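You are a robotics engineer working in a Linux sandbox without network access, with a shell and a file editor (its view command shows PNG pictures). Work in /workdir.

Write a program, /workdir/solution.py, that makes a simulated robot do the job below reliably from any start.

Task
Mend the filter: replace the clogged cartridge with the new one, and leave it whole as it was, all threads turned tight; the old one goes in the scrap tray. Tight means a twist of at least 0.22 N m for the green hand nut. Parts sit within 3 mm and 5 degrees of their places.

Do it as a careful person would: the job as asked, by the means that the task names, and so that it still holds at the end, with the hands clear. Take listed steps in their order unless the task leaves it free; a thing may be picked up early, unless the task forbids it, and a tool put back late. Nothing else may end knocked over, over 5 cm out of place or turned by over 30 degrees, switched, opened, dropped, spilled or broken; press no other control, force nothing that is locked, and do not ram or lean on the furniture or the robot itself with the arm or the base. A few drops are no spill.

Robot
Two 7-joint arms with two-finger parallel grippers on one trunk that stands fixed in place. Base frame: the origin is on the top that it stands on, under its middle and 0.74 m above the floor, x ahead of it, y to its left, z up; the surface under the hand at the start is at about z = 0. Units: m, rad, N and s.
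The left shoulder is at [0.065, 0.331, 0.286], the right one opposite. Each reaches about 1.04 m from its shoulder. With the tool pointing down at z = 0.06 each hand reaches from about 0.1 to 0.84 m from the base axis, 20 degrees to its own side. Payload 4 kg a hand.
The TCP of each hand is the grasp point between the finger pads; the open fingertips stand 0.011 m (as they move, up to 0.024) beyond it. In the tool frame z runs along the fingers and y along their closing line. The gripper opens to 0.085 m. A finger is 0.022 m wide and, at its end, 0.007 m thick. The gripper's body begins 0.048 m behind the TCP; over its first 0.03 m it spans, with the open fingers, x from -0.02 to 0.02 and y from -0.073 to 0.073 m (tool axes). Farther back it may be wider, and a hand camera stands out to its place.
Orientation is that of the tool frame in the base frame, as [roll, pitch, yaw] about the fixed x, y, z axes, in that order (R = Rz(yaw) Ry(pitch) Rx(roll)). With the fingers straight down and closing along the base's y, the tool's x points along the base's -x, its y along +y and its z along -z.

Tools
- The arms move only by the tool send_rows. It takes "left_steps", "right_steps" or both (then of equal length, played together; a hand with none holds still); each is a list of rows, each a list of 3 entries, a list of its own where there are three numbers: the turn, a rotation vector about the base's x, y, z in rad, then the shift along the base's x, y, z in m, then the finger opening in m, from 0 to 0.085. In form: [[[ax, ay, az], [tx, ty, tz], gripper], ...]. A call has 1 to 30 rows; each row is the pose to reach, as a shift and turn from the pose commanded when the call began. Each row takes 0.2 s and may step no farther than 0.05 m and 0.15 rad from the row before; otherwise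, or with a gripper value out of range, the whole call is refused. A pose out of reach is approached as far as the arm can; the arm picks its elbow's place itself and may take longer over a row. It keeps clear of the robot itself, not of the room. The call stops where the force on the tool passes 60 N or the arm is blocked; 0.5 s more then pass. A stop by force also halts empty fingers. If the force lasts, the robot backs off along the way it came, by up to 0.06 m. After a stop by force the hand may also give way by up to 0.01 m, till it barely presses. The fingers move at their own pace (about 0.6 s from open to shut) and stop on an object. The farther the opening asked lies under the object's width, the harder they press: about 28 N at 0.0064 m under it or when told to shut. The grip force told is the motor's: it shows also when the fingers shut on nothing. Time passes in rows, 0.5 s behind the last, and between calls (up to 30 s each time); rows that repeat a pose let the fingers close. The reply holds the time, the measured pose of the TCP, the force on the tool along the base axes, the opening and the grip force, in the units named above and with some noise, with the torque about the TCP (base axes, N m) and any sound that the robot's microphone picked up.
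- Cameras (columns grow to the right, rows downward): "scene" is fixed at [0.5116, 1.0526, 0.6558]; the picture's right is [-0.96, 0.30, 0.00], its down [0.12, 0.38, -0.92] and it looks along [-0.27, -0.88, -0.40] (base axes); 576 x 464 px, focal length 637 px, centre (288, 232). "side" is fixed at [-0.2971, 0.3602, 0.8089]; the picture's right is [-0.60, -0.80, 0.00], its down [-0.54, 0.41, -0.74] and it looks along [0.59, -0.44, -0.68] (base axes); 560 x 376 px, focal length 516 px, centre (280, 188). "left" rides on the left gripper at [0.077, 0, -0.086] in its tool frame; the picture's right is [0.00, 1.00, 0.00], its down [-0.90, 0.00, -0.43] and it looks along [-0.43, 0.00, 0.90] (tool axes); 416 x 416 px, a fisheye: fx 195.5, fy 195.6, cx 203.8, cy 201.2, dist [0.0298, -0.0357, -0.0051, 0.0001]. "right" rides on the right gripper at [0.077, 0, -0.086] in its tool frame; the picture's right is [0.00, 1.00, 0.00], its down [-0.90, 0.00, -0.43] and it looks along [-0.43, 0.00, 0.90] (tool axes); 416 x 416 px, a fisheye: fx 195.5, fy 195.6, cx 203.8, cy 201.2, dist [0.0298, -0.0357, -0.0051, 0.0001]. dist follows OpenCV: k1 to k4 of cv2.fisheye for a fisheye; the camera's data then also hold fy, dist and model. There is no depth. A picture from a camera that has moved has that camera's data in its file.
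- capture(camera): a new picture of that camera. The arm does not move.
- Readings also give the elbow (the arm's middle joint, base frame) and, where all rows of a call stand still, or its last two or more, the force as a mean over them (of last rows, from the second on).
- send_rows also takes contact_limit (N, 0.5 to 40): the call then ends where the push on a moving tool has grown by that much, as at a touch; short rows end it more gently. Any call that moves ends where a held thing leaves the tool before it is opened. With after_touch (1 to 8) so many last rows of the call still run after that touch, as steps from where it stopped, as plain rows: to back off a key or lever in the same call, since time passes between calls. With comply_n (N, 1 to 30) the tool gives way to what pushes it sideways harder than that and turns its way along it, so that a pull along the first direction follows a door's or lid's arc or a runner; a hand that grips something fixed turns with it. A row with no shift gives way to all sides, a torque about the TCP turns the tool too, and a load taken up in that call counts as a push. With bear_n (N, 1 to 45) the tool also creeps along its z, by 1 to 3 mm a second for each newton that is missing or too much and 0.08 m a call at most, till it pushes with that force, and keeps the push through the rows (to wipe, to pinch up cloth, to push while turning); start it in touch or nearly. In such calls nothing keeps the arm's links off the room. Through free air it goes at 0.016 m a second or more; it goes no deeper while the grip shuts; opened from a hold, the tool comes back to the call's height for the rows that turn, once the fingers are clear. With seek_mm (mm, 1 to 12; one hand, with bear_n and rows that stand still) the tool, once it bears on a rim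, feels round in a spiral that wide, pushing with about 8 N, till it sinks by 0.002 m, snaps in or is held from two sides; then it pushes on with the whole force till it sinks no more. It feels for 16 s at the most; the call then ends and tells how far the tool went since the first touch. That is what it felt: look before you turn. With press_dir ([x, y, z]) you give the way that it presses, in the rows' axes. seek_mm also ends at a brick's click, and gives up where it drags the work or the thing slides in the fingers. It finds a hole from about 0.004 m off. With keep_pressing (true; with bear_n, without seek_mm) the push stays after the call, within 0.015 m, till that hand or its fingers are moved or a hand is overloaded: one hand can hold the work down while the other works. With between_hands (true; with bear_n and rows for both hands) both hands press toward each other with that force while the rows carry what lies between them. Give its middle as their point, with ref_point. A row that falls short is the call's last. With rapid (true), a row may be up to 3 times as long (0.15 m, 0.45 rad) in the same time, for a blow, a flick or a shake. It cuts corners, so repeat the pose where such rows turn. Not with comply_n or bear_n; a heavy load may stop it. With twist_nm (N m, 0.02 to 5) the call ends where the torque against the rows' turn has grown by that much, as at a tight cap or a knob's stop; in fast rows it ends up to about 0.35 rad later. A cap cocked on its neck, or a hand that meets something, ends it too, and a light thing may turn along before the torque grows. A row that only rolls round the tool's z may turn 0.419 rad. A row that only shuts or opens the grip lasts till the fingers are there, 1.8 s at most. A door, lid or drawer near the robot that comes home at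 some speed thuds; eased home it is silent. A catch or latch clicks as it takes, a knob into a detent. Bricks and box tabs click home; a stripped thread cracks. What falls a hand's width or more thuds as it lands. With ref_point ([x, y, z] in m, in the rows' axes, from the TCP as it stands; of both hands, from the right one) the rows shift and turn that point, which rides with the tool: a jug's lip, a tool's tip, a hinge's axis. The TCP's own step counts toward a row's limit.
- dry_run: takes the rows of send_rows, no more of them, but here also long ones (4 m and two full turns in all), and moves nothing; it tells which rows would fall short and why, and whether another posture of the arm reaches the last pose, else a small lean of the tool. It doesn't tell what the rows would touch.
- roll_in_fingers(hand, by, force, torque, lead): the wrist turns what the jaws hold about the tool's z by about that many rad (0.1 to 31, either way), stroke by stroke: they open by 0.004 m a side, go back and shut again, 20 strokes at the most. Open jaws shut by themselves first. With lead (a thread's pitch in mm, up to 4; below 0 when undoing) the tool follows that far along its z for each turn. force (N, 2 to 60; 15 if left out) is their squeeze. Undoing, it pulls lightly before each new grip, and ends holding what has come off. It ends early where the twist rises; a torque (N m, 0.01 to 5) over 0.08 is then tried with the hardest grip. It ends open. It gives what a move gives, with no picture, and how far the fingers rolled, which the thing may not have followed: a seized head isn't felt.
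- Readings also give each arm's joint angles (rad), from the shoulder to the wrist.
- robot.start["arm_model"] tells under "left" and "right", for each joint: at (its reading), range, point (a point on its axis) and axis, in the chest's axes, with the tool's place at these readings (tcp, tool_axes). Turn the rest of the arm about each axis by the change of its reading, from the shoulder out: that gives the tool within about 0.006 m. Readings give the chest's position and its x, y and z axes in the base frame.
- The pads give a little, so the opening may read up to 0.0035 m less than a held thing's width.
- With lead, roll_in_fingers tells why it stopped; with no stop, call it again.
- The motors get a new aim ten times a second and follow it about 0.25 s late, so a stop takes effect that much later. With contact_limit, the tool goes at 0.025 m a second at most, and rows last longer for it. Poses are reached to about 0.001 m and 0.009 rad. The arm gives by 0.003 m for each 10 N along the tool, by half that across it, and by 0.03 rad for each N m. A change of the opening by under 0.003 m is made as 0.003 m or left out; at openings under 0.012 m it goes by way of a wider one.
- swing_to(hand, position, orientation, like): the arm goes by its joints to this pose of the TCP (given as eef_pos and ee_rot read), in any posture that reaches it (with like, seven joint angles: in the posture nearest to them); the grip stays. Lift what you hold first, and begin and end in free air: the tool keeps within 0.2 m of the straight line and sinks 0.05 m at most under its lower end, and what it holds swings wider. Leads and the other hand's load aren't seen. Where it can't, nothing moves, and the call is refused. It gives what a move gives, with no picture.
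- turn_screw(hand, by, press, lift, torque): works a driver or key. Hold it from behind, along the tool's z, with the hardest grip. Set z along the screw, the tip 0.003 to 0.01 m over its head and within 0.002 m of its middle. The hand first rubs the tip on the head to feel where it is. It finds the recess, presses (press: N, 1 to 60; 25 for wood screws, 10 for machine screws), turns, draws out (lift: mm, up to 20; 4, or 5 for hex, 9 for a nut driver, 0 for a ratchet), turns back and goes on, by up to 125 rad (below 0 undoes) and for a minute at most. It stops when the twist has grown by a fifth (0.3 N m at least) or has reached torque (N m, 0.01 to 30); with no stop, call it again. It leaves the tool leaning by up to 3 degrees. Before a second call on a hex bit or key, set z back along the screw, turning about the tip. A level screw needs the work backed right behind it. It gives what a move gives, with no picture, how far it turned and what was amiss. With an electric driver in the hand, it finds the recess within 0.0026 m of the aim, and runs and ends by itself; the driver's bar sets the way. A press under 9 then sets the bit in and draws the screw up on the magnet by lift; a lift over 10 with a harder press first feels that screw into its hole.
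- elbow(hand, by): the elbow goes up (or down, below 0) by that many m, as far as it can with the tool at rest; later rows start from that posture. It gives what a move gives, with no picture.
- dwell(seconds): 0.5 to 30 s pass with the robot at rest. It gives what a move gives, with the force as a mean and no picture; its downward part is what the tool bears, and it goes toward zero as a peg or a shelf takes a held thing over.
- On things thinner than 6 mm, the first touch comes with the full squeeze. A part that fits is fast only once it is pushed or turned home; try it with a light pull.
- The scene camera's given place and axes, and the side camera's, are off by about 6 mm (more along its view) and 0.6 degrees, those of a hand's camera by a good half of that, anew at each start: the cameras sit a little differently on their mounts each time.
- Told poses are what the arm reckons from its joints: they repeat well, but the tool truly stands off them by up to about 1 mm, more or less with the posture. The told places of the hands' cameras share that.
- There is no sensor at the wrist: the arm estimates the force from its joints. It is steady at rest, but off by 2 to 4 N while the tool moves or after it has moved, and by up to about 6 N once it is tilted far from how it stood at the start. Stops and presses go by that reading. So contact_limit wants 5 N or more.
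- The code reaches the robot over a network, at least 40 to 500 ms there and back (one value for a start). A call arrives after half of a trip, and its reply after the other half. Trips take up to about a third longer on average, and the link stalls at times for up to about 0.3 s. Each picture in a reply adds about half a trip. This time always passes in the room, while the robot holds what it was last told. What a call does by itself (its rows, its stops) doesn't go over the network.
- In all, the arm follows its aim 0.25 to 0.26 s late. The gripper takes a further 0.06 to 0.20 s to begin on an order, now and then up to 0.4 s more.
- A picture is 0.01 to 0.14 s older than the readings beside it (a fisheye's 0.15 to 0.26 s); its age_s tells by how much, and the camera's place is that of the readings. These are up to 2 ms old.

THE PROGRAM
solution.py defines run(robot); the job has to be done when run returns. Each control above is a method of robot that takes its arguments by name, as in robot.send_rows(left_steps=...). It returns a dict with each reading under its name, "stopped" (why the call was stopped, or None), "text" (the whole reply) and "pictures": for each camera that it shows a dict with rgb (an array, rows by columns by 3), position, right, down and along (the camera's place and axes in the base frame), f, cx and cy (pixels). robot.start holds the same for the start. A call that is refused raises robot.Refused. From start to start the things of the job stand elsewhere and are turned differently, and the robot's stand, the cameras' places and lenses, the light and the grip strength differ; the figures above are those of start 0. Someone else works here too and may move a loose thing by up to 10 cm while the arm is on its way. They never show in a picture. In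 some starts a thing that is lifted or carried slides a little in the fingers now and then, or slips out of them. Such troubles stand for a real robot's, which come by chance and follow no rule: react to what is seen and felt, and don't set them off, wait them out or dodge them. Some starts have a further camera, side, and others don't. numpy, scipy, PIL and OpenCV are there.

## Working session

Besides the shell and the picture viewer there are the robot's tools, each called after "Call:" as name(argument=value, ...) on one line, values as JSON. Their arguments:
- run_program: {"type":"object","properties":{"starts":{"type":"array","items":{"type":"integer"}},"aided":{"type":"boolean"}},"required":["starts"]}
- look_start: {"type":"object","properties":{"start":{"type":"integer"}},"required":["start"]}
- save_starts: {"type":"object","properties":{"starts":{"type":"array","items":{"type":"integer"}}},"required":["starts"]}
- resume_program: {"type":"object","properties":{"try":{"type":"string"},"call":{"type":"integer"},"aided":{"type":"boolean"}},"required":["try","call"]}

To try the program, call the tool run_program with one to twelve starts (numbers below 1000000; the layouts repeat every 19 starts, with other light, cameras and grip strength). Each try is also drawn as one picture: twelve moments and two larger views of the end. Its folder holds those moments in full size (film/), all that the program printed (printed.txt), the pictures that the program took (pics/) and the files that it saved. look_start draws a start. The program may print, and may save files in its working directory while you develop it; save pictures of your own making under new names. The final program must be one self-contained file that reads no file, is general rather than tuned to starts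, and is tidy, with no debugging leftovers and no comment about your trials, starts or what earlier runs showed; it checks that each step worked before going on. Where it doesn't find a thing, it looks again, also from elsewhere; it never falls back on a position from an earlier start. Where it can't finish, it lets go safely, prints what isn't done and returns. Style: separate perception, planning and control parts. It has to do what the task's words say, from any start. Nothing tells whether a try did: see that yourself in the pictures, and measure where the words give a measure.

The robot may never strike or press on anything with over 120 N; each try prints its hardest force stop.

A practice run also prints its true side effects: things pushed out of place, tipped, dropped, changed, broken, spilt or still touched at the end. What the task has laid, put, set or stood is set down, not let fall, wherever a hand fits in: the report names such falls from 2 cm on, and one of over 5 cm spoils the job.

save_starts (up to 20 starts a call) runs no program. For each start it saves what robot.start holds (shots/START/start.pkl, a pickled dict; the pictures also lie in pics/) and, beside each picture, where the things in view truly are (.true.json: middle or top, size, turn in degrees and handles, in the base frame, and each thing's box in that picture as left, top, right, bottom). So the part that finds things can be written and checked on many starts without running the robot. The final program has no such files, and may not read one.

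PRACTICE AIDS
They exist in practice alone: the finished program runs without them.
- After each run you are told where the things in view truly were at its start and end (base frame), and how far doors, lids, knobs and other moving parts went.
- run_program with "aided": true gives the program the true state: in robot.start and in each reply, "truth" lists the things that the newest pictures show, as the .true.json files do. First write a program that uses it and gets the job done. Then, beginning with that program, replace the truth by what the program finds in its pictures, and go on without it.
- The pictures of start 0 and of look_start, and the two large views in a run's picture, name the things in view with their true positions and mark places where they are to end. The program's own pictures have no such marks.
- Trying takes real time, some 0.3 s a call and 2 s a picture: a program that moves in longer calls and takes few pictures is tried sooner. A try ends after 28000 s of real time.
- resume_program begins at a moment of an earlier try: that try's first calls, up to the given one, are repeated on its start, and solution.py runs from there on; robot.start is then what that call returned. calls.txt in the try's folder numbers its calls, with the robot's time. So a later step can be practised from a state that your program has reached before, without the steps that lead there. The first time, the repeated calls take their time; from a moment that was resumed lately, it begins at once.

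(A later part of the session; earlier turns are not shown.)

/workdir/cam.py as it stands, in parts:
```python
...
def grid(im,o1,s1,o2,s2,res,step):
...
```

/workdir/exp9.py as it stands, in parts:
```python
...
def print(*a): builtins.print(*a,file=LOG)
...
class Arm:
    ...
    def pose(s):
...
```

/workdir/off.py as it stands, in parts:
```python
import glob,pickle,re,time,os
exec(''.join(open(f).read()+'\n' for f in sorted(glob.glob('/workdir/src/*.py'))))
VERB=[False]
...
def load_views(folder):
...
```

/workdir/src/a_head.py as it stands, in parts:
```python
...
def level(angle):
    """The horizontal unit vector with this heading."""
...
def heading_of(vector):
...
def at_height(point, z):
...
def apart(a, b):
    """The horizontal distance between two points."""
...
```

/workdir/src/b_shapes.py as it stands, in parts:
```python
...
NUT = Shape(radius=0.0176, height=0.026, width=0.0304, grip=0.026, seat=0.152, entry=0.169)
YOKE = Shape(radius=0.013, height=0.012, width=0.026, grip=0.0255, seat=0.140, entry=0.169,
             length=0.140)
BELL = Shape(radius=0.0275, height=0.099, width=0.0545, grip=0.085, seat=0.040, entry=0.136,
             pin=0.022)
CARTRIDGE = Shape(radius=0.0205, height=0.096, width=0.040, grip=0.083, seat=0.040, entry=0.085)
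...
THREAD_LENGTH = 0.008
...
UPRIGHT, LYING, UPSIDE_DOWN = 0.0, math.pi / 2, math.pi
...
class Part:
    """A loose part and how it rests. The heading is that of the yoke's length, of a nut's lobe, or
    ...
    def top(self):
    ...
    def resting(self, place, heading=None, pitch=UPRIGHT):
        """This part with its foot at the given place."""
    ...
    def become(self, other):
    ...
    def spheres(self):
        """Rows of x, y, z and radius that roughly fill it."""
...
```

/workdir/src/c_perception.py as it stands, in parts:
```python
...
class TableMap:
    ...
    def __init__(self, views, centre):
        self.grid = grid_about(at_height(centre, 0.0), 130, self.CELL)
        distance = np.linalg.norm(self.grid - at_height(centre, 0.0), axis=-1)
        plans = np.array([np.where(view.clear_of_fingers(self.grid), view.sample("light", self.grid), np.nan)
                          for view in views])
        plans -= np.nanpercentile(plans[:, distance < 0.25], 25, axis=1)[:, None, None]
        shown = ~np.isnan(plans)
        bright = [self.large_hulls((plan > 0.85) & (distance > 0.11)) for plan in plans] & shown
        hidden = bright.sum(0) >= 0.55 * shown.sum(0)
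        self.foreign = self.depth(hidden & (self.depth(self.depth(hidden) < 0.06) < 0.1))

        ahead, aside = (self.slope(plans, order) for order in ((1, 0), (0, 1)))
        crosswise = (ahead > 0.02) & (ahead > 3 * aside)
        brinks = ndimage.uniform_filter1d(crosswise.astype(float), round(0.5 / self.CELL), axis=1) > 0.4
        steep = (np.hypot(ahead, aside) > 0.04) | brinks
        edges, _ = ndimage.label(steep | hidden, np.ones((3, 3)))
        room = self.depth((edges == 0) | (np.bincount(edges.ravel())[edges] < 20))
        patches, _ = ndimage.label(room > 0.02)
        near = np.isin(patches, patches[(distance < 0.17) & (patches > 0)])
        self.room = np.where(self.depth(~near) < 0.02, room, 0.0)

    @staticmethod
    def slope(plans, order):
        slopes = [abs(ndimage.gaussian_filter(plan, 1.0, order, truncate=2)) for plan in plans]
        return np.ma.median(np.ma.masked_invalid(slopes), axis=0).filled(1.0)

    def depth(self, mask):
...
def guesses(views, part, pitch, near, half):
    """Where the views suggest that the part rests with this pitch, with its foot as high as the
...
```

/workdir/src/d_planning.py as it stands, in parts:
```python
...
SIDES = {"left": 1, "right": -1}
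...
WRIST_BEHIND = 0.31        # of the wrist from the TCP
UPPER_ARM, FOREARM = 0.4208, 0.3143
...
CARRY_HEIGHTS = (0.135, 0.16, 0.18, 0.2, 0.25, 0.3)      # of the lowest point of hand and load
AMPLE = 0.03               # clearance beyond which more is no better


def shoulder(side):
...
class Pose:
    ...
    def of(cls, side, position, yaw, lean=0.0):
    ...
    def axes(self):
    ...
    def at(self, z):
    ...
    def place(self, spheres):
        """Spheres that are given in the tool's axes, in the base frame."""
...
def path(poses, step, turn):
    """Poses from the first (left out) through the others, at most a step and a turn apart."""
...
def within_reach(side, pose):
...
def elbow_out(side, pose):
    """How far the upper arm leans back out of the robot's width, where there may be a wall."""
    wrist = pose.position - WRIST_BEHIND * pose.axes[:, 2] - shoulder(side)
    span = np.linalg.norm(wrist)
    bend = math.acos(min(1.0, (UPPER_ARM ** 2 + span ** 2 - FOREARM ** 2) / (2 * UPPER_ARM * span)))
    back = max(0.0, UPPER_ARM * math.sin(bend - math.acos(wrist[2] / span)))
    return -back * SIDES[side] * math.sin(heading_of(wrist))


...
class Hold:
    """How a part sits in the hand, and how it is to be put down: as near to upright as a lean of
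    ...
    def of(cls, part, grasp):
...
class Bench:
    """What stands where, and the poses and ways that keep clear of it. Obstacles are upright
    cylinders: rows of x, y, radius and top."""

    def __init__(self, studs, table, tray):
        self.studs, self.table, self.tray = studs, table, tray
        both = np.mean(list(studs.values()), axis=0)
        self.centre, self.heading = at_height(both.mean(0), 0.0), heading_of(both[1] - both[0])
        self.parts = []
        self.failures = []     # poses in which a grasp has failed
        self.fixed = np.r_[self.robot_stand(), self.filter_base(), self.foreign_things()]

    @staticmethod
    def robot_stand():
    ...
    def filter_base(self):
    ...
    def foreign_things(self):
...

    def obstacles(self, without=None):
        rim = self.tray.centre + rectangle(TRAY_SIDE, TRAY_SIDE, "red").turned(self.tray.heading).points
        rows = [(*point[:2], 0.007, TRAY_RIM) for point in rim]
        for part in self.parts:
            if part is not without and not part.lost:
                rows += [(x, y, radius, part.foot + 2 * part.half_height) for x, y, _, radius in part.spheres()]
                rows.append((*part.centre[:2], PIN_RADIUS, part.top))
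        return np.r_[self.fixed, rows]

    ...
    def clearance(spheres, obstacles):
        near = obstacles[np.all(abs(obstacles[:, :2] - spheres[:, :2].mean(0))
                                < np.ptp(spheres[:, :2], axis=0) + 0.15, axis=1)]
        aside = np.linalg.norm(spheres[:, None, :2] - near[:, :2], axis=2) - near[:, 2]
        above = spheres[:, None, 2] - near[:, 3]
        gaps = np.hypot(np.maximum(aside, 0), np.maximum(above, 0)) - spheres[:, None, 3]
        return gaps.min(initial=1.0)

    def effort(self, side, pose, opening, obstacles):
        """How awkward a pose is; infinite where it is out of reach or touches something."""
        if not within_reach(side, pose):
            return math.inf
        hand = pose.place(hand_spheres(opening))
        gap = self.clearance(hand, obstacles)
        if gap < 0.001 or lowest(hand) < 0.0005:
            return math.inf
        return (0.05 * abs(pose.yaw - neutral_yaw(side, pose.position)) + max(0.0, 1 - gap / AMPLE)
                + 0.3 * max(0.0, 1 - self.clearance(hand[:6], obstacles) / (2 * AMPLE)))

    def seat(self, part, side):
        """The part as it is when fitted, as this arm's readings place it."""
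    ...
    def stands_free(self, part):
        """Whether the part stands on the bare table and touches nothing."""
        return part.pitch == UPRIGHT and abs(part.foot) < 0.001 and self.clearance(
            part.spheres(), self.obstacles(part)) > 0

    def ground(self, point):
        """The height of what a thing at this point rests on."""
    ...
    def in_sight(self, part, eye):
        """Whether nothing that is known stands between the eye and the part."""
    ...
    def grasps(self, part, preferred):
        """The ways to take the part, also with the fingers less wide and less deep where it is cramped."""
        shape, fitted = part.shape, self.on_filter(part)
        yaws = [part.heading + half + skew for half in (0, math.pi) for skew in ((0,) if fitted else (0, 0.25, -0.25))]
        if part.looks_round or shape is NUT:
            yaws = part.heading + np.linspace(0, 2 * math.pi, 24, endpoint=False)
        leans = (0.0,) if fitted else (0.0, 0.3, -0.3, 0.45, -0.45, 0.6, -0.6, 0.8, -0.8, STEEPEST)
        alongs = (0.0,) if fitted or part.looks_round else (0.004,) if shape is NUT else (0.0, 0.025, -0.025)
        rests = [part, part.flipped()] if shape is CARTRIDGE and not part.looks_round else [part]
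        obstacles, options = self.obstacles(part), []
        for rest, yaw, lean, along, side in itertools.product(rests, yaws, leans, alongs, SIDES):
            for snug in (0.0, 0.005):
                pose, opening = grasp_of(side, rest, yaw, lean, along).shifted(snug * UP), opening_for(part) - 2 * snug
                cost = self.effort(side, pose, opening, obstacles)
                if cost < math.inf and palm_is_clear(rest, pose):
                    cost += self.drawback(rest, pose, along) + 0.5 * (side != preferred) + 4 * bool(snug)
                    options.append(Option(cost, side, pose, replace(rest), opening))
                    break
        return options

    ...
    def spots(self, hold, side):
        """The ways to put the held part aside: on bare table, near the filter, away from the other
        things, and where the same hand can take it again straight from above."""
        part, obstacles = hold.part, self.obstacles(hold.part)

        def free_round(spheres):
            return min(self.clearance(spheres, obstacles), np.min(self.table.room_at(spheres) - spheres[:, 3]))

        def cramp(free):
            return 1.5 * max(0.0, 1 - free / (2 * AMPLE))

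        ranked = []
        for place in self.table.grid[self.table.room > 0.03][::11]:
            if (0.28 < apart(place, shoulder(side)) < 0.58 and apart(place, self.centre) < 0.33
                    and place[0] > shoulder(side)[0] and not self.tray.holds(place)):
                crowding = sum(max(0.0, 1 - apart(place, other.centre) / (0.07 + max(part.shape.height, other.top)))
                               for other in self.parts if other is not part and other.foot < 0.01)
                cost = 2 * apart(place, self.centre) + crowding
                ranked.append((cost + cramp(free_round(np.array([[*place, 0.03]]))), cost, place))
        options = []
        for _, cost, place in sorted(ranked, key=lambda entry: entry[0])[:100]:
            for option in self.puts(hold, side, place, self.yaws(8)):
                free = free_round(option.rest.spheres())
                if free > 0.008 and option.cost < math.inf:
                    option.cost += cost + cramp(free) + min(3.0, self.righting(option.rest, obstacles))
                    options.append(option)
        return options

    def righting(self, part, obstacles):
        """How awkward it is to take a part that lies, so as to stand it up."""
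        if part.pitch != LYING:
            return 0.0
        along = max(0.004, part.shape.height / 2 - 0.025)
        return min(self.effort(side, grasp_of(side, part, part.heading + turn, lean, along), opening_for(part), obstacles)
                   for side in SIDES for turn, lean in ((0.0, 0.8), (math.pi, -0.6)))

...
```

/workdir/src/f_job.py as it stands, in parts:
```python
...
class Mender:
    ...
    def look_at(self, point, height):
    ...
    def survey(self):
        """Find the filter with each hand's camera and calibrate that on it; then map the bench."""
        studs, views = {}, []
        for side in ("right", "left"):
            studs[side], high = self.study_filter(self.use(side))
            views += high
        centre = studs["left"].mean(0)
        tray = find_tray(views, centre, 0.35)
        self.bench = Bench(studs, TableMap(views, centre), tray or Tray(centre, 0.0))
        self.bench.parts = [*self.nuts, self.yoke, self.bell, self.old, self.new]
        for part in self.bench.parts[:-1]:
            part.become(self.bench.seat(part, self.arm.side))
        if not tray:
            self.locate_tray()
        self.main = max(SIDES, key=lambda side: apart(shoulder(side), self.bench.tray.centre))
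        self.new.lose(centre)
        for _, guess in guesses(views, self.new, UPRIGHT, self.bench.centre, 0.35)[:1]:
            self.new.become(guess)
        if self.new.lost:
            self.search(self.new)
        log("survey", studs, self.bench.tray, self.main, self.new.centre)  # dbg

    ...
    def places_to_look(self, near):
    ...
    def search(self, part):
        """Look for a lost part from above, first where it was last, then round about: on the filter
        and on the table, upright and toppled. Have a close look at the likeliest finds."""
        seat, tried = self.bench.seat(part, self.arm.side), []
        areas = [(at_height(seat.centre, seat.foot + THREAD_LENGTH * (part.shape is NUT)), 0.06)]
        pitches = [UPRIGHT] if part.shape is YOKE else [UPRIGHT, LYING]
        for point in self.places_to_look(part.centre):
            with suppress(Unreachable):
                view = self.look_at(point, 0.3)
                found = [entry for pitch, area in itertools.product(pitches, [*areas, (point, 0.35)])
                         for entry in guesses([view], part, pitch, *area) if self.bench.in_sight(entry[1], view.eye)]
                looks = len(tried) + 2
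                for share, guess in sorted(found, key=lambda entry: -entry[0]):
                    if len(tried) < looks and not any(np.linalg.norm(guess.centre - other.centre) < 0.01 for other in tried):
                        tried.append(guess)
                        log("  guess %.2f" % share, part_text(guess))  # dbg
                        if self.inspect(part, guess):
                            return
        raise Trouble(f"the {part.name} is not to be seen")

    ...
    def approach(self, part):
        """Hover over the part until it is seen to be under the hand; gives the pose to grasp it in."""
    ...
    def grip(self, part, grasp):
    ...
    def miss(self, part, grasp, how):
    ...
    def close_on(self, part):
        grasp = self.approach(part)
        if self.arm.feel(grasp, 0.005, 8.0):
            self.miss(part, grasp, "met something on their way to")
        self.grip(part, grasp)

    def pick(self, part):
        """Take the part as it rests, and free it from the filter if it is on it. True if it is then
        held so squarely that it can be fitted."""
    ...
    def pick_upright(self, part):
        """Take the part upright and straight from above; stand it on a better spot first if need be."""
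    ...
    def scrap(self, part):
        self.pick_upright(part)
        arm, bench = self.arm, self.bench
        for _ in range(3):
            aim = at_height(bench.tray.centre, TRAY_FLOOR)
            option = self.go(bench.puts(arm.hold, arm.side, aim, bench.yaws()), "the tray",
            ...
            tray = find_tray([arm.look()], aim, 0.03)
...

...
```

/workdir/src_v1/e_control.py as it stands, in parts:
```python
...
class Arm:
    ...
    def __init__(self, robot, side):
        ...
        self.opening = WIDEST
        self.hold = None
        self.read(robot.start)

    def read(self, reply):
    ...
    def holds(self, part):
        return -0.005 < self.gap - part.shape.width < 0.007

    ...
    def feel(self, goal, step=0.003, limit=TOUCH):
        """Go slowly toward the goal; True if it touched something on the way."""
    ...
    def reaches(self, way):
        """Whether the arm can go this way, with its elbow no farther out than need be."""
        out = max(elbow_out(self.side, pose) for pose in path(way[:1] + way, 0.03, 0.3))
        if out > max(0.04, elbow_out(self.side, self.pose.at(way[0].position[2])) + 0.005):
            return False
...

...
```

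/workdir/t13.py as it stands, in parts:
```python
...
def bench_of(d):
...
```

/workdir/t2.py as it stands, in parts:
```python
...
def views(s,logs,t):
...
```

View /workdir/v/a.png

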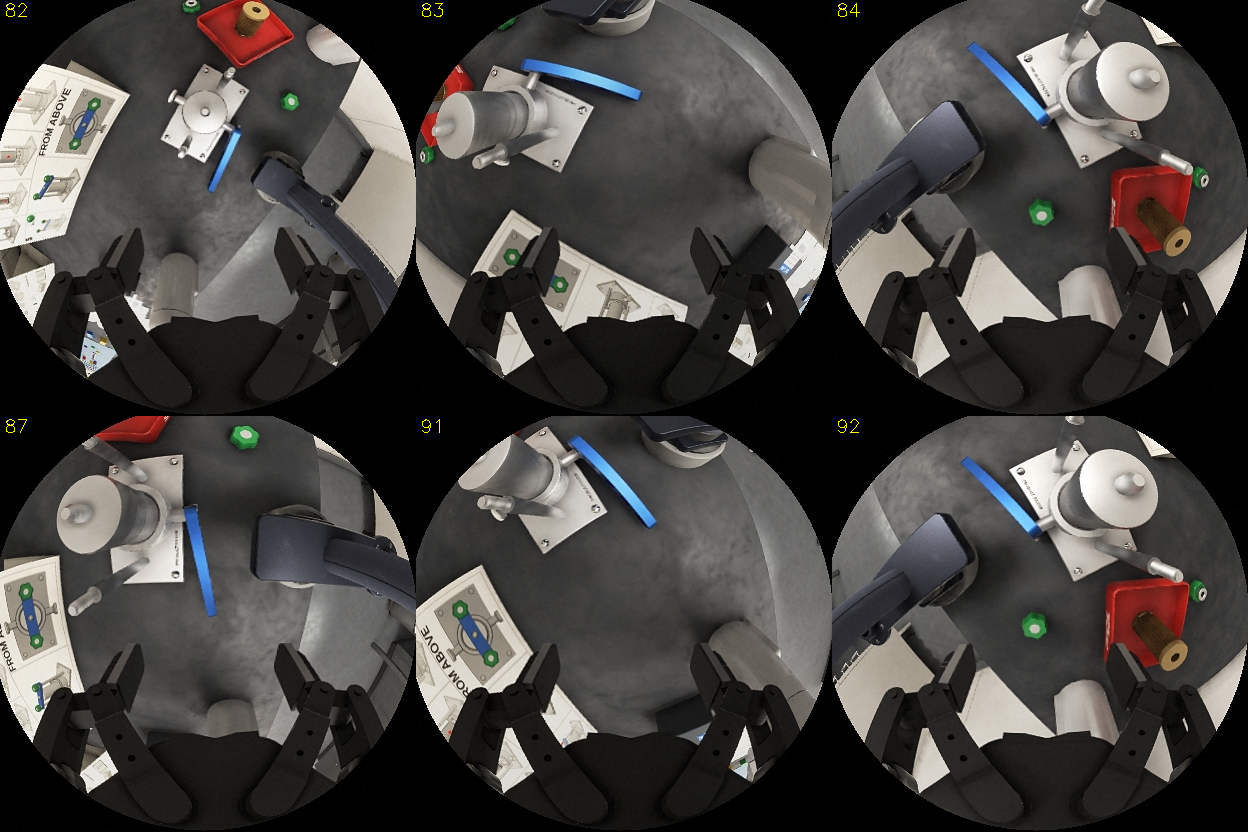

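```bash
cd /workdir && cp -r src src_v2 && python - <<'EOF'
import re
def sub(f,a,b,n=1):
    p='/workdir/src/'+f; s=open(p).read(); assert s.count(a)==n,(f,a,s.count(a)); open(p,'w').write(s.replace(a,b))
# table extent
sub('c_perception.py','''        self.room = np.where(self.depth(~near) < 0.02, room, 0.0)
''','''        self.room = np.where(self.depth(~near) < 0.02, room, 0.0)

    def extent(self, direction):
        """How far the bare table is seen to reach in this direction."""
        return np.max(self.grid[self.room > 0] @ direction, initial=0.0)
''')
sub('d_planning.py','''AMPLE = 0.03               # clearance beyond which more is no better
''','''AMPLE = 0.03               # clearance beyond which more is no better
OWN_REACH, OWN_WIDTH = 0.47, 0.425      # ahead and to each side: the room that the robot takes up anyway
''')
sub('d_planning.py','''    """How far the upper arm leans back out of the robot's width, where there may be a wall."""
    wrist = pose.position - WRIST_BEHIND * pose.axes[:, 2] - shoulder(side)
    span = np.linalg.norm(wrist)
    bend = math.acos(min(1.0, (UPPER_ARM ** 2 + span ** 2 - FOREARM ** 2) / (2 * UPPER_ARM * span)))
    back = max(0.0, UPPER_ARM * math.sin(bend - math.acos(wrist[2] / span)))
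    return -back * SIDES[side] * math.sin(heading_of(wrist))
''','''    """How far to its side the elbow stands, with its bulk and with room for it to wander."""
    wrist = pose.position - WRIST_BEHIND * pose.axes[:, 2] - shoulder(side)
    span, plane = np.linalg.norm(wrist), level(heading_of(wrist))
    bend = math.acos(min(1.0, (UPPER_ARM ** 2 + span ** 2 - FOREARM ** 2) / (2 * UPPER_ARM * span)))
    elbow = shoulder(side) + plane * UPPER_ARM * math.sin(math.acos(wrist[2] / span) - bend)
    return SIDES[side] * elbow[1] + 0.045 + 0.08 * plane[0] ** 2
''')
sub('d_planning.py','''    cylinders: rows of x, y, radius and top."""
''','''    cylinders: rows of x, y, radius and top. Where the table ends, there may be a wall."""
''')
sub('d_planning.py','''        self.fixed = np.r_[self.robot_stand(), self.filter_base(), self.foreign_things()]
''','''        self.width = {side: max(OWN_WIDTH, table.extent([0, sign, 0])) for side, sign in SIDES.items()}
        self.fixed = np.r_[self.robot_stand(), self.filter_base(), self.foreign_things(), self.walls()]
''')
sub('d_planning.py','''    def obstacles(self, without=None):''','''    def walls(self):
        """As cylinders that are wide enough to be nearly flat."""
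        radius, ahead = 5.0, max(OWN_REACH, self.table.extent([1, 0, 0]))
        return np.array([(ahead + radius, 0.0, radius, 2.0),
                         *[(0.25, sign * (self.width[side] + radius), radius, 2.0) for side, sign in SIDES.items()]])

    def obstacles(self, without=None):''')
sub('d_planning.py','''        near = obstacles[np.all(abs(obstacles[:, :2] - spheres[:, :2].mean(0))
                                < np.ptp(spheres[:, :2], axis=0) + 0.15, axis=1)]
''','''        near = obstacles[np.all(abs(obstacles[:, :2] - spheres[:, :2].mean(0)) - obstacles[:, 2:3]
                                < np.ptp(spheres[:, :2], axis=0) + 0.12, axis=1)]
''')
sub('d_planning.py','''        if not within_reach(side, pose):
            return math.inf
        hand''','''        if not within_reach(side, pose) or elbow_out(side, pose) > self.width[side]:
            return math.inf
        hand''')
sub('d_planning.py','''        """Whether the part stands on the bare table and touches nothing."""
        return part.pitch == UPRIGHT and abs(part.foot) < 0.001 and self.clearance(
            part.spheres(), self.obstacles(part)) > 0
''','''        """Whether the part stands on the table or in the tray, and touches nothing."""
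        return (part.pitch == UPRIGHT and abs(part.foot - self.ground(part.centre)) < 0.001
                and self.clearance(part.spheres(), self.obstacles(part)) > 0)
''')
sub('d_planning.py','''0.5 * (side != preferred)''','''0.8 * (side != preferred)''')
sub('d_planning.py','''            if (0.28 < apart(place, shoulder(side)) < 0.58 and apart(place, self.centre) < 0.33
                    and place[0] > shoulder(side)[0] and not self.tray.holds(place)):
                crowding = sum(max(0.0, 1 - apart(place, other.centre) / (0.07 + max(part.shape.height, other.top)))
                               for other in self.parts if other is not part and other.foot < 0.01)
                cost = 2 * apart(place, self.centre) + crowding
''','''            stretch = apart(place, shoulder(side))
            if 0.25 < stretch < 0.64 and place[0] > shoulder(side)[0] and not self.tray.holds(place):
                crowding = sum(max(0.0, 1 - apart(place, other.centre) / (0.07 + max(part.shape.height, other.top)))
                               for other in self.parts if other is not part and other.foot < 0.01)
                cost = 2 * apart(place, self.centre) + crowding + 10 * max(0.0, 0.29 - stretch, stretch - 0.55)
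''')
sub('d_planning.py','''min(3.0, self.righting(option.rest, obstacles))''','''min(3.0, self.righting(side, option.rest, obstacles))''')
sub('d_planning.py','''    def righting(self, part, obstacles):''','''    def righting(self, side, part, obstacles):''')
sub('d_planning.py','''                   for side in SIDES for turn, lean in ((0.0, 0.8), (math.pi, -0.6)))''','''                   for turn, lean in ((0.0, 0.8), (math.pi, -0.6)))''')
sub('e_control.py','''        self.hold = None
        self.read''','''        self.hold = None
        self.width = OWN_WIDTH     # how far to its side there is room for the elbow
        self.read''')
sub('e_control.py','''part.shape.width < 0.007''','''part.shape.width < 0.012''')
sub('e_control.py','''        """Whether the arm can go this way, with its elbow no farther out than need be."""''','''        """Whether the arm can go this way, and has room for its elbow."""''')
sub('e_control.py','''max(0.04, elbow_out''','''max(self.width, elbow_out''')
sub('f_job.py','''        self.bench.parts = [*self.nuts, self.yoke, self.bell, self.old, self.new]
''','''        self.bench.parts = [*self.nuts, self.yoke, self.bell, self.old, self.new]
        for side, arm in self.arms.items():
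            arm.width = self.bench.width[side]
''')
sub('f_job.py','''        areas = [(at_height(seat.centre, seat.foot + THREAD_LENGTH * (part.shape is NUT)), 0.06)]
        pitches = [UPRIGHT] if part.shape is YOKE else [UPRIGHT, LYING]
        for point in self.places_to_look(part.centre):
            with suppress(Unreachable):
                view = self.look_at(point, 0.3)
                found = [entry for pitch, area in itertools.product(pitches, [*areas, (point, 0.35)])
                         for entry in guesses([view], part, pitch, *area) if self.bench.in_sight(entry[1], view.eye)]
''','''        over_seat = at_height(seat.centre, seat.foot + THREAD_LENGTH * (part.shape is NUT))
        for point in self.places_to_look(part.centre):
            with suppress(Unreachable):
                view = self.look_at(point, 0.3)
                found = guesses([view], part, UPRIGHT, over_seat, 0.03) + guesses([view], part, UPRIGHT, point, 0.35)
                if part.shape is not YOKE:
                    found += guesses([view], part, LYING, point, 0.35)
                found = [(share, guess) for share, guess in found if self.bench.in_sight(guess, view.eye)]
''')
sub('f_job.py','''        grasp = self.approach(part)
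        if self.arm.feel(grasp, 0.005, 8.0):
            self.miss(part, grasp, "met something on their way to")
        self.grip(part, grasp)
''','''        grasp = self.approach(part)
        if self.arm.feel(grasp, 0.005, 8.0):
            if self.arm.position[2] > grasp.position[2] + 0.006:
                self.miss(part, grasp, "met something on their way to")
            grasp = grasp.at(self.arm.position[2] + 0.002)
        self.grip(part, grasp)
''')
EOF
cat > t15.py <<'EOF'
# offline: spots for a nominal sequence on stored layouts
from t13 import *
import sys
seen=set()
for d in sorted(glob.glob('runs/01[3-6]_start*'),reverse=True):
    lay=int(d.split('start')[1])%19
    if lay in seen or not os.path.exists(d+'/views.pkl'): continue
    try: b=bench_of(d)
    except Exception as e: continue
    seen.add(lay)
    new=[x for r in load_views(d)[:14] for x in r['truth'] if x['name']=='new cartridge'][0]
    P=[b.seat(Part(nm,sh,'x',np.zeros(3),stud=st),'left') for nm,sh,st in (('rnut',NUT,0),('lnut',NUT,1),('yoke',YOKE,None),('bell',BELL,None),('old',CARTRIDGE,None))]
    N=Part('new',CARTRIDGE,'light',np.array(new['centre'])); N=N.resting(at_height(N.centre,0)); b.parts=P+[N]
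    main=max(SIDES,key=lambda s:apart(shoulder(s),b.tray.centre)); out=''
    for p in P[:4]:
        g=min(b.grasps(p,main),key=lambda o:o.cost); h=Hold.of(p,g.pose); O=b.spots(h,g.side)
        if not O: out+=' NONE'; continue
        o=min(O,key=lambda o:o.cost); p.become(o.rest); out+=' %s(%4.0f,%4.0f)%.1f'%(g.side[0],*(o.rest.centre[:2]*1000),o.cost)
    g=min(b.grasps(N,main),key=lambda o:o.cost)
    print('%2d'%lay,main[0],'w %.2f %.2f x %.2f'%(b.width['left'],b.width['right'],b.table.extent([1,0,0])),'f',(b.centre[:2]*1000).round(),out,'new',g.side[0],'%.1f'%g.cost)
EOF
python t15.py 2>&1 | grep -v Warn
```

```text
17 r w 0.42 0.71 x 0.34 f [111. -70.]  r( 271, -75)0.4 r(  61, 185)0.9 r( 266,-540)1.1 r( 296,  10)1.8 new l 0.9
 7 l w 0.62 0.52 x 0.53 f [189. -30.]  l( 364,-110)0.4 l(  64,-145)0.9 l( 414,-185)1.6 l( 279, 110)1.4 new r 0.8
 6 l w 0.72 0.42 x 0.53 f [189.  70.]  l( 344, -25)0.7 l( 364,-120)0.7 l( 329, 345)0.9 l(  64,-160)1.1 new l 0.0
 5 l w 0.56 0.53 x 0.53 f [189. -30.]  l( 344,-100)0.4 l(  64,-145)0.9 l( 419,-150)1.2 l( 284,  35)1.7 new r 0.8
 3 l w 0.62 0.53 x 0.53 f [189. -30.]  l(  64,-175)0.6 l( 164,-225)0.7 l( 249,-240)2.0 l( 349, 540)1.8 new l 0.0
 2 l w 0.67 0.47 x 0.53 f [139.  20.]  l( 439, -90)0.9 l( 149,-205)0.9 l( 279,-265)1.5 l( 274,  35)1.4 new l 0.0
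15 l w 0.62 0.53 x 0.52 f [189. -30.]  l(  64,-180)0.7 l( 154,-225)1.0 l( 304, -90)1.6 l( 359, 510)1.5 new r 0.8
12 l w 0.64 0.47 x 0.53 f [139.  20.]  l( 299, -90)0.4 l( 259,-180)0.5 l( 384,-130)0.9 l( 249,  65)1.4 new r 0.8
10 l w 0.67 0.47 x 0.52 f [189.  20.]  l( 159,-165)0.4 l(  64,-175)0.5 l( 304, 125)1.3 l( 369, 515)1.3 new r 0.8
 9 l w 0.72 0.42 x 0.53 f [189.  70.]  l( 154,-135)0.4 l(  64,-180)0.6 l( 209,-265)1.3 l( 299, 130)1.1 new r 0.9
 8 r w 0.42 0.70 x 0.34 f [111. -70.]  r( 261, -45)0.3 r( 266,-535)1.0 r( 306,  55)1.5 r( 236,-125)1.7 new l 1.1
14 l w 0.72 0.42 x 0.54 f [189.  70.]  l( 384,-100)0.6 l(  69,-165)0.9 l( 304,  -5)1.7 l( 414,-200)2.0 new l 3.1
16 l w 0.72 0.42 x 0.52 f [189.  70.]  l( 334,-110)0.5 l( 304, 230)0.8 l( 324, 385)1.0 l( 294,-215)1.4 new r 0.9
 4 l w 0.67 0.47 x 0.53 f [189.  20.]  l( 389,-160)1.0 l(  74,-135)1.3 l( 244, 155)2.0 l( 329,-170)2.4 new l 0.2
 1 l w 0.72 0.42 x 0.52 f [189.  70.]  l( 309,-135)0.5 l( 309, -25)1.0 l( 374,-205)1.4 l( 329, 485)1.9 new l 0.0
```

```bash
cd /workdir && python - <<'EOF'
def sub(f,a,b,n=1):
    p='/workdir/src/'+f; s=open(p).read(); assert s.count(a)==n,(f,a,s.count(a)); open(p,'w').write(s.replace(a,b))
sub('d_planning.py','''            stretch = apart(place, shoulder(side))
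''','''            stretch, way = apart(place, shoulder(side)), apart(place, self.centre)
''')
sub('d_planning.py','''                cost = 2 * apart(place, self.centre) + crowding + 10 * max(0.0, 0.29 - stretch, stretch - 0.55)
''','''                cost = 2 * way + crowding + 10 * max(0.0, way - 0.33, 0.29 - stretch, stretch - 0.55)
''')
sub('f_job.py','''        self.pick_upright(part)
        arm, bench = self.arm, self.bench
        for _ in range(3):
''','''        self.pick_upright(part)
        arm, bench = self.arm, self.bench
        for _ in range(3):
''')
EOF
sed -i "s/'new',g.side\[0\],'%.1f'%g.cost)/'new',g.side[0],'%.1f'%g.cost,(N.centre[:2]*1000).round(),round(g.pose.lean,2))/" t15.py; python t15.py 2>&1 | grep -v Warn; grep -h 'go the new' runs/01[34]_start{52,33,71,14}/log.txt 2>/dev/null | head -5; python build.py debug
```

```text
17 r w 0.42 0.71 x 0.34 f [111. -70.]  r( 271, -75)0.4 r(  61, 185)0.9 r( 311,   5)1.9 r( 296,-240)1.9 new l 0.9 [ 135. -212.] 0.0
 7 l w 0.62 0.52 x 0.53 f [189. -30.]  l( 364,-110)0.4 l(  64,-145)0.9 l( 414,-185)1.6 l( 279, 110)1.4 new r 0.8 [186. 186.] 0.0
 6 l w 0.72 0.42 x 0.53 f [189.  70.]  l( 344, -25)0.7 l( 364,-120)0.7 l( 329, 345)0.9 l(  64,-160)1.1 new l 0.0 [321. 137.] 0.0
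 5 l w 0.56 0.53 x 0.53 f [189. -30.]  l( 344,-100)0.4 l(  64,-145)0.9 l( 419,-150)1.2 l( 284,  35)1.7 new r 0.8 [192. 224.] 0.0
 3 l w 0.62 0.53 x 0.53 f [189. -30.]  l(  64,-175)0.6 l( 164,-225)0.7 l( 249,-240)2.0 l( 304, 270)1.9 new l 0.0 [284. 100.] 0.0
 2 l w 0.67 0.47 x 0.53 f [139.  20.]  l( 439, -90)0.9 l( 149,-205)0.9 l( 279,-265)1.5 l( 274,  35)1.4 new l 0.0 [228. 160.] 0.0
15 l w 0.62 0.53 x 0.52 f [189. -30.]  l(  64,-180)0.7 l( 154,-225)1.0 l( 304, -90)1.6 l( 284,  75)1.7 new r 0.8 [218. 196.] 0.0
12 l w 0.64 0.47 x 0.53 f [139.  20.]  l( 299, -90)0.4 l( 259,-180)0.5 l( 384,-130)0.9 l( 249,  65)1.4 new r 0.8 [133. 182.] 0.0
10 l w 0.67 0.47 x 0.52 f [189.  20.]  l( 159,-165)0.4 l(  64,-175)0.5 l( 304, 125)1.3 l( 314, -25)1.6 new r 0.8 [213. 279.] 0.0
 9 l w 0.72 0.42 x 0.53 f [189.  70.]  l( 154,-135)0.4 l(  64,-180)0.6 l( 209,-265)1.3 l( 299, 130)1.1 new r 0.9 [162. 231.] 0.0
 8 r w 0.42 0.70 x 0.34 f [111. -70.]  r( 261, -45)0.3 r( 286,  55)1.1 r( 256,-140)1.6 r(  66, 200)2.0 new l 1.1 [ 157. -246.] 0.0
14 l w 0.72 0.42 x 0.54 f [189.  70.]  l( 384,-100)0.6 l(  69,-165)0.9 l( 304,  -5)1.7 l( 414,-200)2.0 new l 3.1 [ 57. 237.] -0.45
16 l w 0.72 0.42 x 0.52 f [189.  70.]  l( 334,-110)0.5 l( 304, 230)0.8 l( 324, 385)1.0 l( 294,-215)1.4 new r 0.9 [ 39. 185.] 0.0
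 4 l w 0.67 0.47 x 0.53 f [189.  20.]  l( 389,-160)1.0 l(  74,-135)1.3 l( 244, 155)2.0 l( 329,-170)2.4 new l 0.2 [89. 76.] 0.0
 1 l w 0.72 0.42 x 0.52 f [189.  70.]  l( 309,-135)0.5 l( 309, -25)1.0 l( 374,-205)1.4 l( 309,  85)2.0 new l 0.0 [270. 219.] 0.0
 507.7   go the new cartridge left cost 3.60 [ 56.7 235.1  83. ] yaw 75 lean -26 3
 540.1   go the new cartridge left cost 0.55 [249.  211.6  83. ] yaw 120 lean 0 3
debug 1601 lines
```

Call:
run_program(starts=[95,96,97,98,99,100,101,102,103,104,105,106])

```text
start 95: the program ran to its end; ended at 1126 s after 503 calls; force stops 0; side effects: none; picture: runs/017_start95/film.png
truly, at the start (base frame, m): new cartridge middle [0.27, 0.208, 0.048], turned 124.0 degrees; filter bell middle [0.189, 0.07, 0.101], turned -90.0 degrees; clamp yoke middle [0.189, 0.07, 0.146], turned -90.0 degrees; green hand nut middle [0.189, 0.126, 0.165], turned -90.0 degrees; green hand nut middle [0.189, 0.014, 0.165], turned -90.0 degrees; scrap tray top [0.178, -0.125, 0.004], turned 79.0 degrees; filter leaflet middle [0.483, 0.132, 0.133], turned -82.0 degrees; label feeder middle [0.19, 0.575, 0.038], turned -90.0 degrees; label middle [0.144, 0.575, 0.075], turned -90.0 degrees
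truly, at the end (base frame, m): new cartridge middle [0.189, 0.071, 0.088], turned 109.0 degrees; filter bell middle [0.19, 0.07, 0.1], turned -104.0 degrees; clamp yoke middle [0.19, 0.071, 0.146], turned -90.0 degrees; green hand nut middle [0.189, 0.126, 0.165], turned -178.0 degrees; green hand nut middle [0.189, 0.014, 0.165], turned -146.0 degrees; clogged cartridge middle [0.179, -0.126, 0.052], turned -105.0 degrees; scrap tray top [0.178, -0.125, 0.004], turned 79.0 degrees
truly, parts that move: mailer right inner wall turns from 90 (shut) to 0 (open) degrees: 0 at the start, 0 to 0 on the way, 0 at the end; mailer right lid wing turns from 90 (shut) to 0 (open) degrees: 0 at the start, 0 to 0 on the way, 0 at the end; mailer right wall top turns from 90 (shut) to 0 (open) degrees: 0 at the start, 0 to 0 on the way, 0 at the end; mailer right back ear turns from 90 (shut) to 0 (open) degrees: 0 at the start, 0 to 0 on the way, 0 at the end; mailer right outer wall turns from 90 (shut) to 0 (open) degrees: -0 at the start, -0 to -0 on the way, -0 at the end
The filter is mended.

start 96: the program ran to its end; ended at 922 s after 498 calls; force stops 0; side effects: none; picture: runs/017_start96/film.png
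truly, at the start (base frame, m): new cartridge middle [0.27, 0.219, 0.048], turned 87.0 degrees; filter bell middle [0.189, 0.07, 0.101], turned -90.0 degrees; clamp yoke middle [0.189, 0.07, 0.146], turned -90.0 degrees; green hand nut middle [0.189, 0.126, 0.165], turned -90.0 degrees; green hand nut middle [0.189, 0.014, 0.165], turned -90.0 degrees; scrap tray top [0.133, -0.161, 0.004], turned 97.0 degrees; filter leaflet middle [0.462, 0.175, 0.133], turned -84.0 degrees; scrap tray middle [0.133, -0.161, 0.018], turned -83.0 degrees
truly, at the end (base frame, m): new cartridge middle [0.188, 0.07, 0.088], turned 64.0 degrees; filter bell middle [0.189, 0.07, 0.1], turned -91.0 degrees; clamp yoke middle [0.189, 0.07, 0.146], turned -90.0 degrees; green hand nut middle [0.189, 0.126, 0.165], turned -69.0 degrees; green hand nut middle [0.189, 0.014, 0.165], turned -127.0 degrees; clogged cartridge middle [0.131, -0.16, 0.052], turned -90.0 degrees; scrap tray top [0.133, -0.161, 0.004], turned 97.0 degrees
The filter is mended.

start 97: the program ran to its end; ended at 932 s after 501 calls; force stops 0; side effects: none; picture: runs/017_start97/film.png
truly, at the start (base frame, m): new cartridge middle [0.228, 0.16, 0.048], turned -36.0 degrees; filter bell middle [0.139, 0.02, 0.101], turned -90.0 degrees; clamp yoke middle [0.139, 0.02, 0.146], turned -90.0 degrees; green hand nut middle [0.139, 0.076, 0.165], turned -90.0 degrees; green hand nut middle [0.139, -0.036, 0.165], turned -90.0 degrees; scrap tray top [0.269, -0.095, 0.004], turned 89.0 degrees; filter leaflet middle [0.428, 0.256, 0.133], turned -86.0 degrees; scrap tray middle [0.269, -0.095, 0.018], turned -91.0 degrees
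truly, at the end (base frame, m): new cartridge middle [0.139, 0.021, 0.088], turned -51.0 degrees; filter bell middle [0.14, 0.021, 0.1], turned -105.0 degrees; clamp yoke middle [0.14, 0.02, 0.146], turned -90.0 degrees; green hand nut middle [0.139, 0.076, 0.165], turned 163.0 degrees; green hand nut middle [0.139, -0.036, 0.165], turned -133.0 degrees; clogged cartridge middle [0.269, -0.095, 0.052], turned -90.0 degrees; scrap tray top [0.269, -0.095, 0.004], turned 89.0 degrees
The filter is mended.

start 98: the program ran to its end; ended at 1113 s after 618 calls; force stops 0; side effects: none; picture: runs/017_start98/film.png
truly, at the start (base frame, m): new cartridge middle [0.284, 0.1, 0.048], turned 138.0 degrees; filter bell middle [0.189, -0.03, 0.101], turned -90.0 degrees; clamp yoke middle [0.189, -0.03, 0.146], turned -90.0 degrees; green hand nut middle [0.189, 0.026, 0.165], turned -90.0 degrees; green hand nut middle [0.189, -0.086, 0.165], turned -90.0 degrees; scrap tray top [0.34, -0.118, 0.004], turned 57.0 degrees; scrap tray middle [0.34, -0.118, 0.018], turned -123.0 degrees; filter leaflet middle [0.472, 0.207, 0.133], turned -87.0 degrees
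truly, at the end (base frame, m): new cartridge middle [0.188, -0.03, 0.088], turned 123.0 degrees; filter bell middle [0.189, -0.03, 0.1], turned -143.0 degrees; clamp yoke middle [0.189, -0.03, 0.146], turned -90.0 degrees; green hand nut middle [0.189, 0.026, 0.165], turned -135.0 degrees; green hand nut middle [0.189, -0.086, 0.165], turned -133.0 degrees; clogged cartridge middle [0.343, -0.122, 0.052], turned -96.0 degrees; scrap tray top [0.34, -0.118, 0.004], turned 57.0 degrees
truly, parts that move: mailer right inner wall turns from 90 (shut) to 0 (open) degrees: 0 at the start, 0 to 0 on the way, 0 at the end; mailer right lid wing turns from 90 (shut) to 0 (open) degrees: 0 at the start, 0 to 0 on the way, 0 at the end; mailer right wall top turns from 90 (shut) to 0 (open) degrees: 0 at the start, 0 to 0 on the way, 0 at the end; mailer right back ear turns from 90 (shut) to 0 (open) degrees: 0 at the start, 0 to 0 on the way, 0 at the end; mailer right outer wall turns from 90 (shut) to 0 (open) degrees: -0 at the start, -0 to -0 on the way, -0 at the end
Trouble: the bell slipped out of the fingers.
Trouble: the bell slipped out of the fingers.
The filter is mended.

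start 99: the program ran to its end; ended at 705 s after 344 calls; force stops 0; side effects: none; picture: runs/017_start99/film.png
truly, at the start (base frame, m): new cartridge middle [0.089, 0.076, 0.048], turned 141.0 degrees; filter bell middle [0.189, 0.02, 0.101], turned -90.0 degrees; clamp yoke middle [0.189, 0.02, 0.146], turned -90.0 degrees; green hand nut middle [0.189, 0.076, 0.165], turned -90.0 degrees; green hand nut middle [0.189, -0.036, 0.165], turned -90.0 degrees; scrap tray top [0.203, -0.202, 0.004], turned 118.0 degrees; filter leaflet middle [0.421, 0.179, 0.133], turned -88.0 degrees; scrap tray middle [0.203, -0.202, 0.018], turned -62.0 degrees
truly, at the end (base frame, m): new cartridge middle [0.089, 0.076, 0.048], turned 141.0 degrees; filter bell middle [0.19, 0.02, 0.101], turned -98.0 degrees; clamp yoke middle [0.135, 0.057, 0.033], turned -76.0 degrees; green hand nut middle [0.27, 0.155, 0.013], turned -180.0 degrees; green hand nut middle [0.068, -0.136, 0.013], turned -45.0 degrees; scrap tray top [0.203, -0.202, 0.004], turned 118.0 degrees
Trouble: the yoke slipped out of the fingers.
Trouble: no hand gets to a free spot.
Trouble: no hand gets to a free spot.
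Trouble: no hand gets to a free spot.
Trouble: no hand gets to a free spot.
Trouble: the yoke slipped out of the fingers.
Not done: take off the yoke; take off the bell; scrap the clogged cartridge; fit the new cartridge; fit the bell; fit the yoke; screw on the right nut; screw on the left nut; check that the right nut is tight; check that the left nut is tight; check that the clogged cartridge is in the tray.

start 100: the program ran to its end; ended at 1022 s after 517 calls; force stops 0; side effects: none; picture: runs/017_start100/film.png
truly, at the start (base frame, m): new cartridge middle [0.192, 0.224, 0.048], turned -124.0 degrees; filter bell middle [0.189, -0.03, 0.101], turned -90.0 degrees; clamp yoke middle [0.189, -0.03, 0.146], turned -90.0 degrees; green hand nut middle [0.189, 0.026, 0.165], turned -90.0 degrees; green hand nut middle [0.189, -0.086, 0.165], turned -90.0 degrees; scrap tray top [0.211, -0.273, 0.004], turned 87.0 degrees; filter leaflet middle [0.424, 0.252, 0.133], turned -87.0 degrees; scrap tray middle [0.211, -0.273, 0.018], turned -93.0 degrees
truly, at the end (base frame, m): new cartridge middle [0.189, -0.03, 0.088], turned -139.0 degrees; filter bell middle [0.189, -0.029, 0.1], turned 76.0 degrees; clamp yoke middle [0.19, -0.03, 0.146], turned -90.0 degrees; green hand nut middle [0.189, 0.026, 0.165], turned 175.0 degrees; green hand nut middle [0.189, -0.086, 0.165], turned -131.0 degrees; clogged cartridge middle [0.213, -0.275, 0.052], turned -105.0 degrees; scrap tray top [0.211, -0.273, 0.004], turned 87.0 degrees
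truly, parts that move: mailer right inner wall turns from 90 (shut) to 0 (open) degrees: 0 at the start, 0 to 0 on the way, 0 at the end
The filter is mended.

start 101: the program ran to its end; ended at 790 s after 429 calls; force stops 0; side effects: none; picture: runs/017_start101/film.png
truly, at the start (base frame, m): new cartridge middle [0.321, 0.137, 0.048], turned 69.0 degrees; filter bell middle [0.189, 0.07, 0.101], turned -90.0 degrees; clamp yoke middle [0.189, 0.07, 0.146], turned -90.0 degrees; green hand nut middle [0.189, 0.126, 0.165], turned -90.0 degrees; green hand nut middle [0.189, 0.014, 0.165], turned -90.0 degrees; scrap tray top [0.206, -0.124, 0.004], turned 97.0 degrees; filter leaflet middle [0.522, 0.199, 0.133], turned -94.0 degrees
truly, at the end (base frame, m): new cartridge middle [0.189, 0.071, 0.088], turned 70.0 degrees; filter bell middle [0.19, 0.07, 0.101], turned -121.0 degrees; clamp yoke middle [0.34, 0.341, 0.006], turned -90.0 degrees; green hand nut middle [0.349, -0.047, 0.013], turned -44.0 degrees; green hand nut middle [0.06, -0.177, 0.013], turned 1.0 degrees; clogged cartridge middle [0.204, -0.126, 0.052], turned -106.0 degrees; scrap tray top [0.206, -0.124, 0.004], turned 97.0 degrees
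truly, parts that move: mailer right inner wall turns from 90 (shut) to 0 (open) degrees: 0 at the start, 0 to 0 on the way, 0 at the end
Trouble: the bell slipped out of the fingers.
Trouble: no hand gets to the filter.
Trouble: no hand gets to the filter.
Trouble: no hand gets to the filter.
Trouble: no hand gets to the filter.
Trouble: no hand gets to the filter.
Trouble: no hand gets to the filter.
Not done: fit the yoke; screw on the right nut; screw on the left nut; check that the right nut is tight; check that the left nut is tight; check that the clogged cartridge is in the tray.

start 102: the program ran to its end; ended at 885 s after 509 calls; force stops 0; side effects: none; picture: runs/017_start102/film.png
truly, at the start (base frame, m): new cartridge middle [0.186, 0.186, 0.048], turned -166.0 degrees; filter bell middle [0.189, -0.03, 0.101], turned -90.0 degrees; clamp yoke middle [0.189, -0.03, 0.146], turned -90.0 degrees; green hand nut middle [0.189, 0.026, 0.165], turned -90.0 degrees; green hand nut middle [0.189, -0.086, 0.165], turned -90.0 degrees; scrap tray top [0.211, -0.225, 0.004], turned 68.0 degrees; filter leaflet middle [0.46, 0.198, 0.133], turned -98.0 degrees; scrap tray middle [0.211, -0.225, 0.018], turned -112.0 degrees
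truly, at the end (base frame, m): new cartridge middle [0.188, -0.03, 0.088], turned 179.0 degrees; filter bell middle [0.188, -0.03, 0.1], turned -75.0 degrees; clamp yoke middle [0.189, -0.031, 0.146], turned -90.0 degrees; green hand nut middle [0.189, 0.026, 0.165], turned -10.0 degrees; green hand nut middle [0.189, -0.086, 0.165], turned -131.0 degrees; clogged cartridge middle [0.213, -0.227, 0.052], turned -105.0 degrees; scrap tray top [0.211, -0.225, 0.004], turned 68.0 degrees
truly, parts that move: mailer right inner wall turns from 90 (shut) to 0 (open) degrees: 0 at the start, 0 to 0 on the way, 0 at the end
The filter is mended.

start 103: the program ran to its end; ended at 998 s after 530 calls; force stops 0; side effects: none; picture: runs/017_start103/film.png
truly, at the start (base frame, m): new cartridge middle [0.157, -0.246, 0.048], turned 153.0 degrees; filter bell middle [0.111, -0.07, 0.101], turned 90.0 degrees; clamp yoke middle [0.111, -0.07, 0.146], turned 90.0 degrees; green hand nut middle [0.111, -0.126, 0.165], turned 90.0 degrees; green hand nut middle [0.111, -0.014, 0.165], turned 90.0 degrees; scrap tray top [0.181, 0.138, 0.004], turned -113.0 degrees
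truly, at the end (base frame, m): new cartridge middle [0.111, -0.071, 0.088], turned 104.0 degrees; filter bell middle [0.111, -0.07, 0.1], turned 75.0 degrees; clamp yoke middle [0.111, -0.07, 0.146], turned 90.0 degrees; green hand nut middle [0.111, -0.126, 0.165], turned -45.0 degrees; green hand nut middle [0.111, -0.014, 0.165], turned -42.0 degrees; clogged cartridge middle [0.178, 0.142, 0.052], turned 90.0 degrees; scrap tray top [0.181, 0.138, 0.004], turned -113.0 degrees
The filter is mended.

start 104: the program ran to its end; ended at 978 s after 505 calls; force stops 0; side effects: none; picture: runs/017_start104/film.png
truly, at the start (base frame, m): new cartridge middle [0.162, 0.231, 0.048], turned 64.0 degrees; filter bell middle [0.189, 0.07, 0.101], turned -90.0 degrees; clamp yoke middle [0.189, 0.07, 0.146], turned -90.0 degrees; green hand nut middle [0.189, 0.126, 0.165], turned -90.0 degrees; green hand nut middle [0.189, 0.014, 0.165], turned -90.0 degrees; scrap tray top [0.331, -0.134, 0.004], turned 112.0 degrees; filter leaflet middle [0.456, 0.218, 0.133], turned -78.0 degrees; scrap tray middle [0.331, -0.134, 0.018], turned -68.0 degrees; label feeder middle [0.19, 0.575, 0.038], turned -90.0 degrees; label middle [0.145, 0.575, 0.075], turned -90.0 degrees
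truly, at the end (base frame, m): new cartridge middle [0.189, 0.07, 0.088], turned 63.0 degrees; filter bell middle [0.19, 0.07, 0.1], turned -120.0 degrees; clamp yoke middle [0.189, 0.069, 0.146], turned -90.0 degrees; green hand nut middle [0.189, 0.126, 0.165], turned -118.0 degrees; green hand nut middle [0.189, 0.014, 0.165], turned 167.0 degrees; clogged cartridge middle [0.333, -0.136, 0.052], turned -90.0 degrees; scrap tray top [0.331, -0.134, 0.004], turned 112.0 degrees
The filter is mended.

start 105: the program ran to its end; ended at 1194 s after 619 calls; force stops 0; side effects: none; picture: runs/017_start105/film.png
truly, at the start (base frame, m): new cartridge middle [0.213, 0.279, 0.048], turned 68.0 degrees; filter bell middle [0.189, 0.02, 0.101], turned -90.0 degrees; clamp yoke middle [0.189, 0.02, 0.146], turned -90.0 degrees; green hand nut middle [0.189, 0.076, 0.165], turned -90.0 degrees; green hand nut middle [0.189, -0.036, 0.165], turned -90.0 degrees; scrap tray top [0.334, -0.144, 0.004], turned 85.0 degrees; filter leaflet middle [0.473, 0.18, 0.133], turned -85.0 degrees; scrap tray middle [0.334, -0.144, 0.018], turned -95.0 degrees
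truly, at the end (base frame, m): new cartridge middle [0.189, 0.019, 0.088], turned 52.0 degrees; filter bell middle [0.189, 0.02, 0.1], turned -121.0 degrees; clamp yoke middle [0.19, 0.02, 0.146], turned 90.0 degrees; green hand nut middle [0.189, 0.076, 0.165], turned 169.0 degrees; green hand nut middle [0.189, -0.036, 0.165], turned 168.0 degrees; clogged cartridge middle [0.333, -0.142, 0.052], turned -96.0 degrees; scrap tray top [0.334, -0.144, 0.004], turned 85.0 degrees
truly, parts that move: mailer right inner wall turns from 90 (shut) to 0 (open) degrees: 0 at the start, 0 to 0 on the way, 0 at the end; mailer right wall top turns from 90 (shut) to 0 (open) degrees: 0 at the start, 0 to 0 on the way, 0 at the end
Trouble: the yoke slipped out of the fingers.
Trouble: the yoke slipped out of the fingers.
The filter is mended.

start 106: the program ran to its end; ended at 904 s after 506 calls; force stops 0; side effects: none; picture: runs/017_start106/film.png
truly, at the start (base frame, m): new cartridge middle [0.224, -0.007, 0.048], turned 88.0 degrees; filter bell middle [0.139, 0.02, 0.101], turned -90.0 degrees; clamp yoke middle [0.139, 0.02, 0.146], turned -90.0 degrees; green hand nut middle [0.139, 0.076, 0.165], turned -90.0 degrees; green hand nut middle [0.139, -0.036, 0.165], turned -90.0 degrees; scrap tray top [0.068, -0.155, 0.004], turned 84.0 degrees; filter leaflet middle [0.39, 0.119, 0.133], turned -87.0 degrees
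truly, at the end (base frame, m): new cartridge middle [0.139, 0.02, 0.088], turned 73.0 degrees; filter bell middle [0.139, 0.02, 0.1], turned -165.0 degrees; clamp yoke middle [0.139, 0.019, 0.146], turned -90.0 degrees; green hand nut middle [0.139, 0.076, 0.165], turned 164.0 degrees; green hand nut middle [0.139, -0.036, 0.165], turned 165.0 degrees; clogged cartridge middle [0.067, -0.157, 0.052], turned -60.0 degrees; scrap tray top [0.068, -0.155, 0.004], turned 84.0 degrees
The filter is mended.
```

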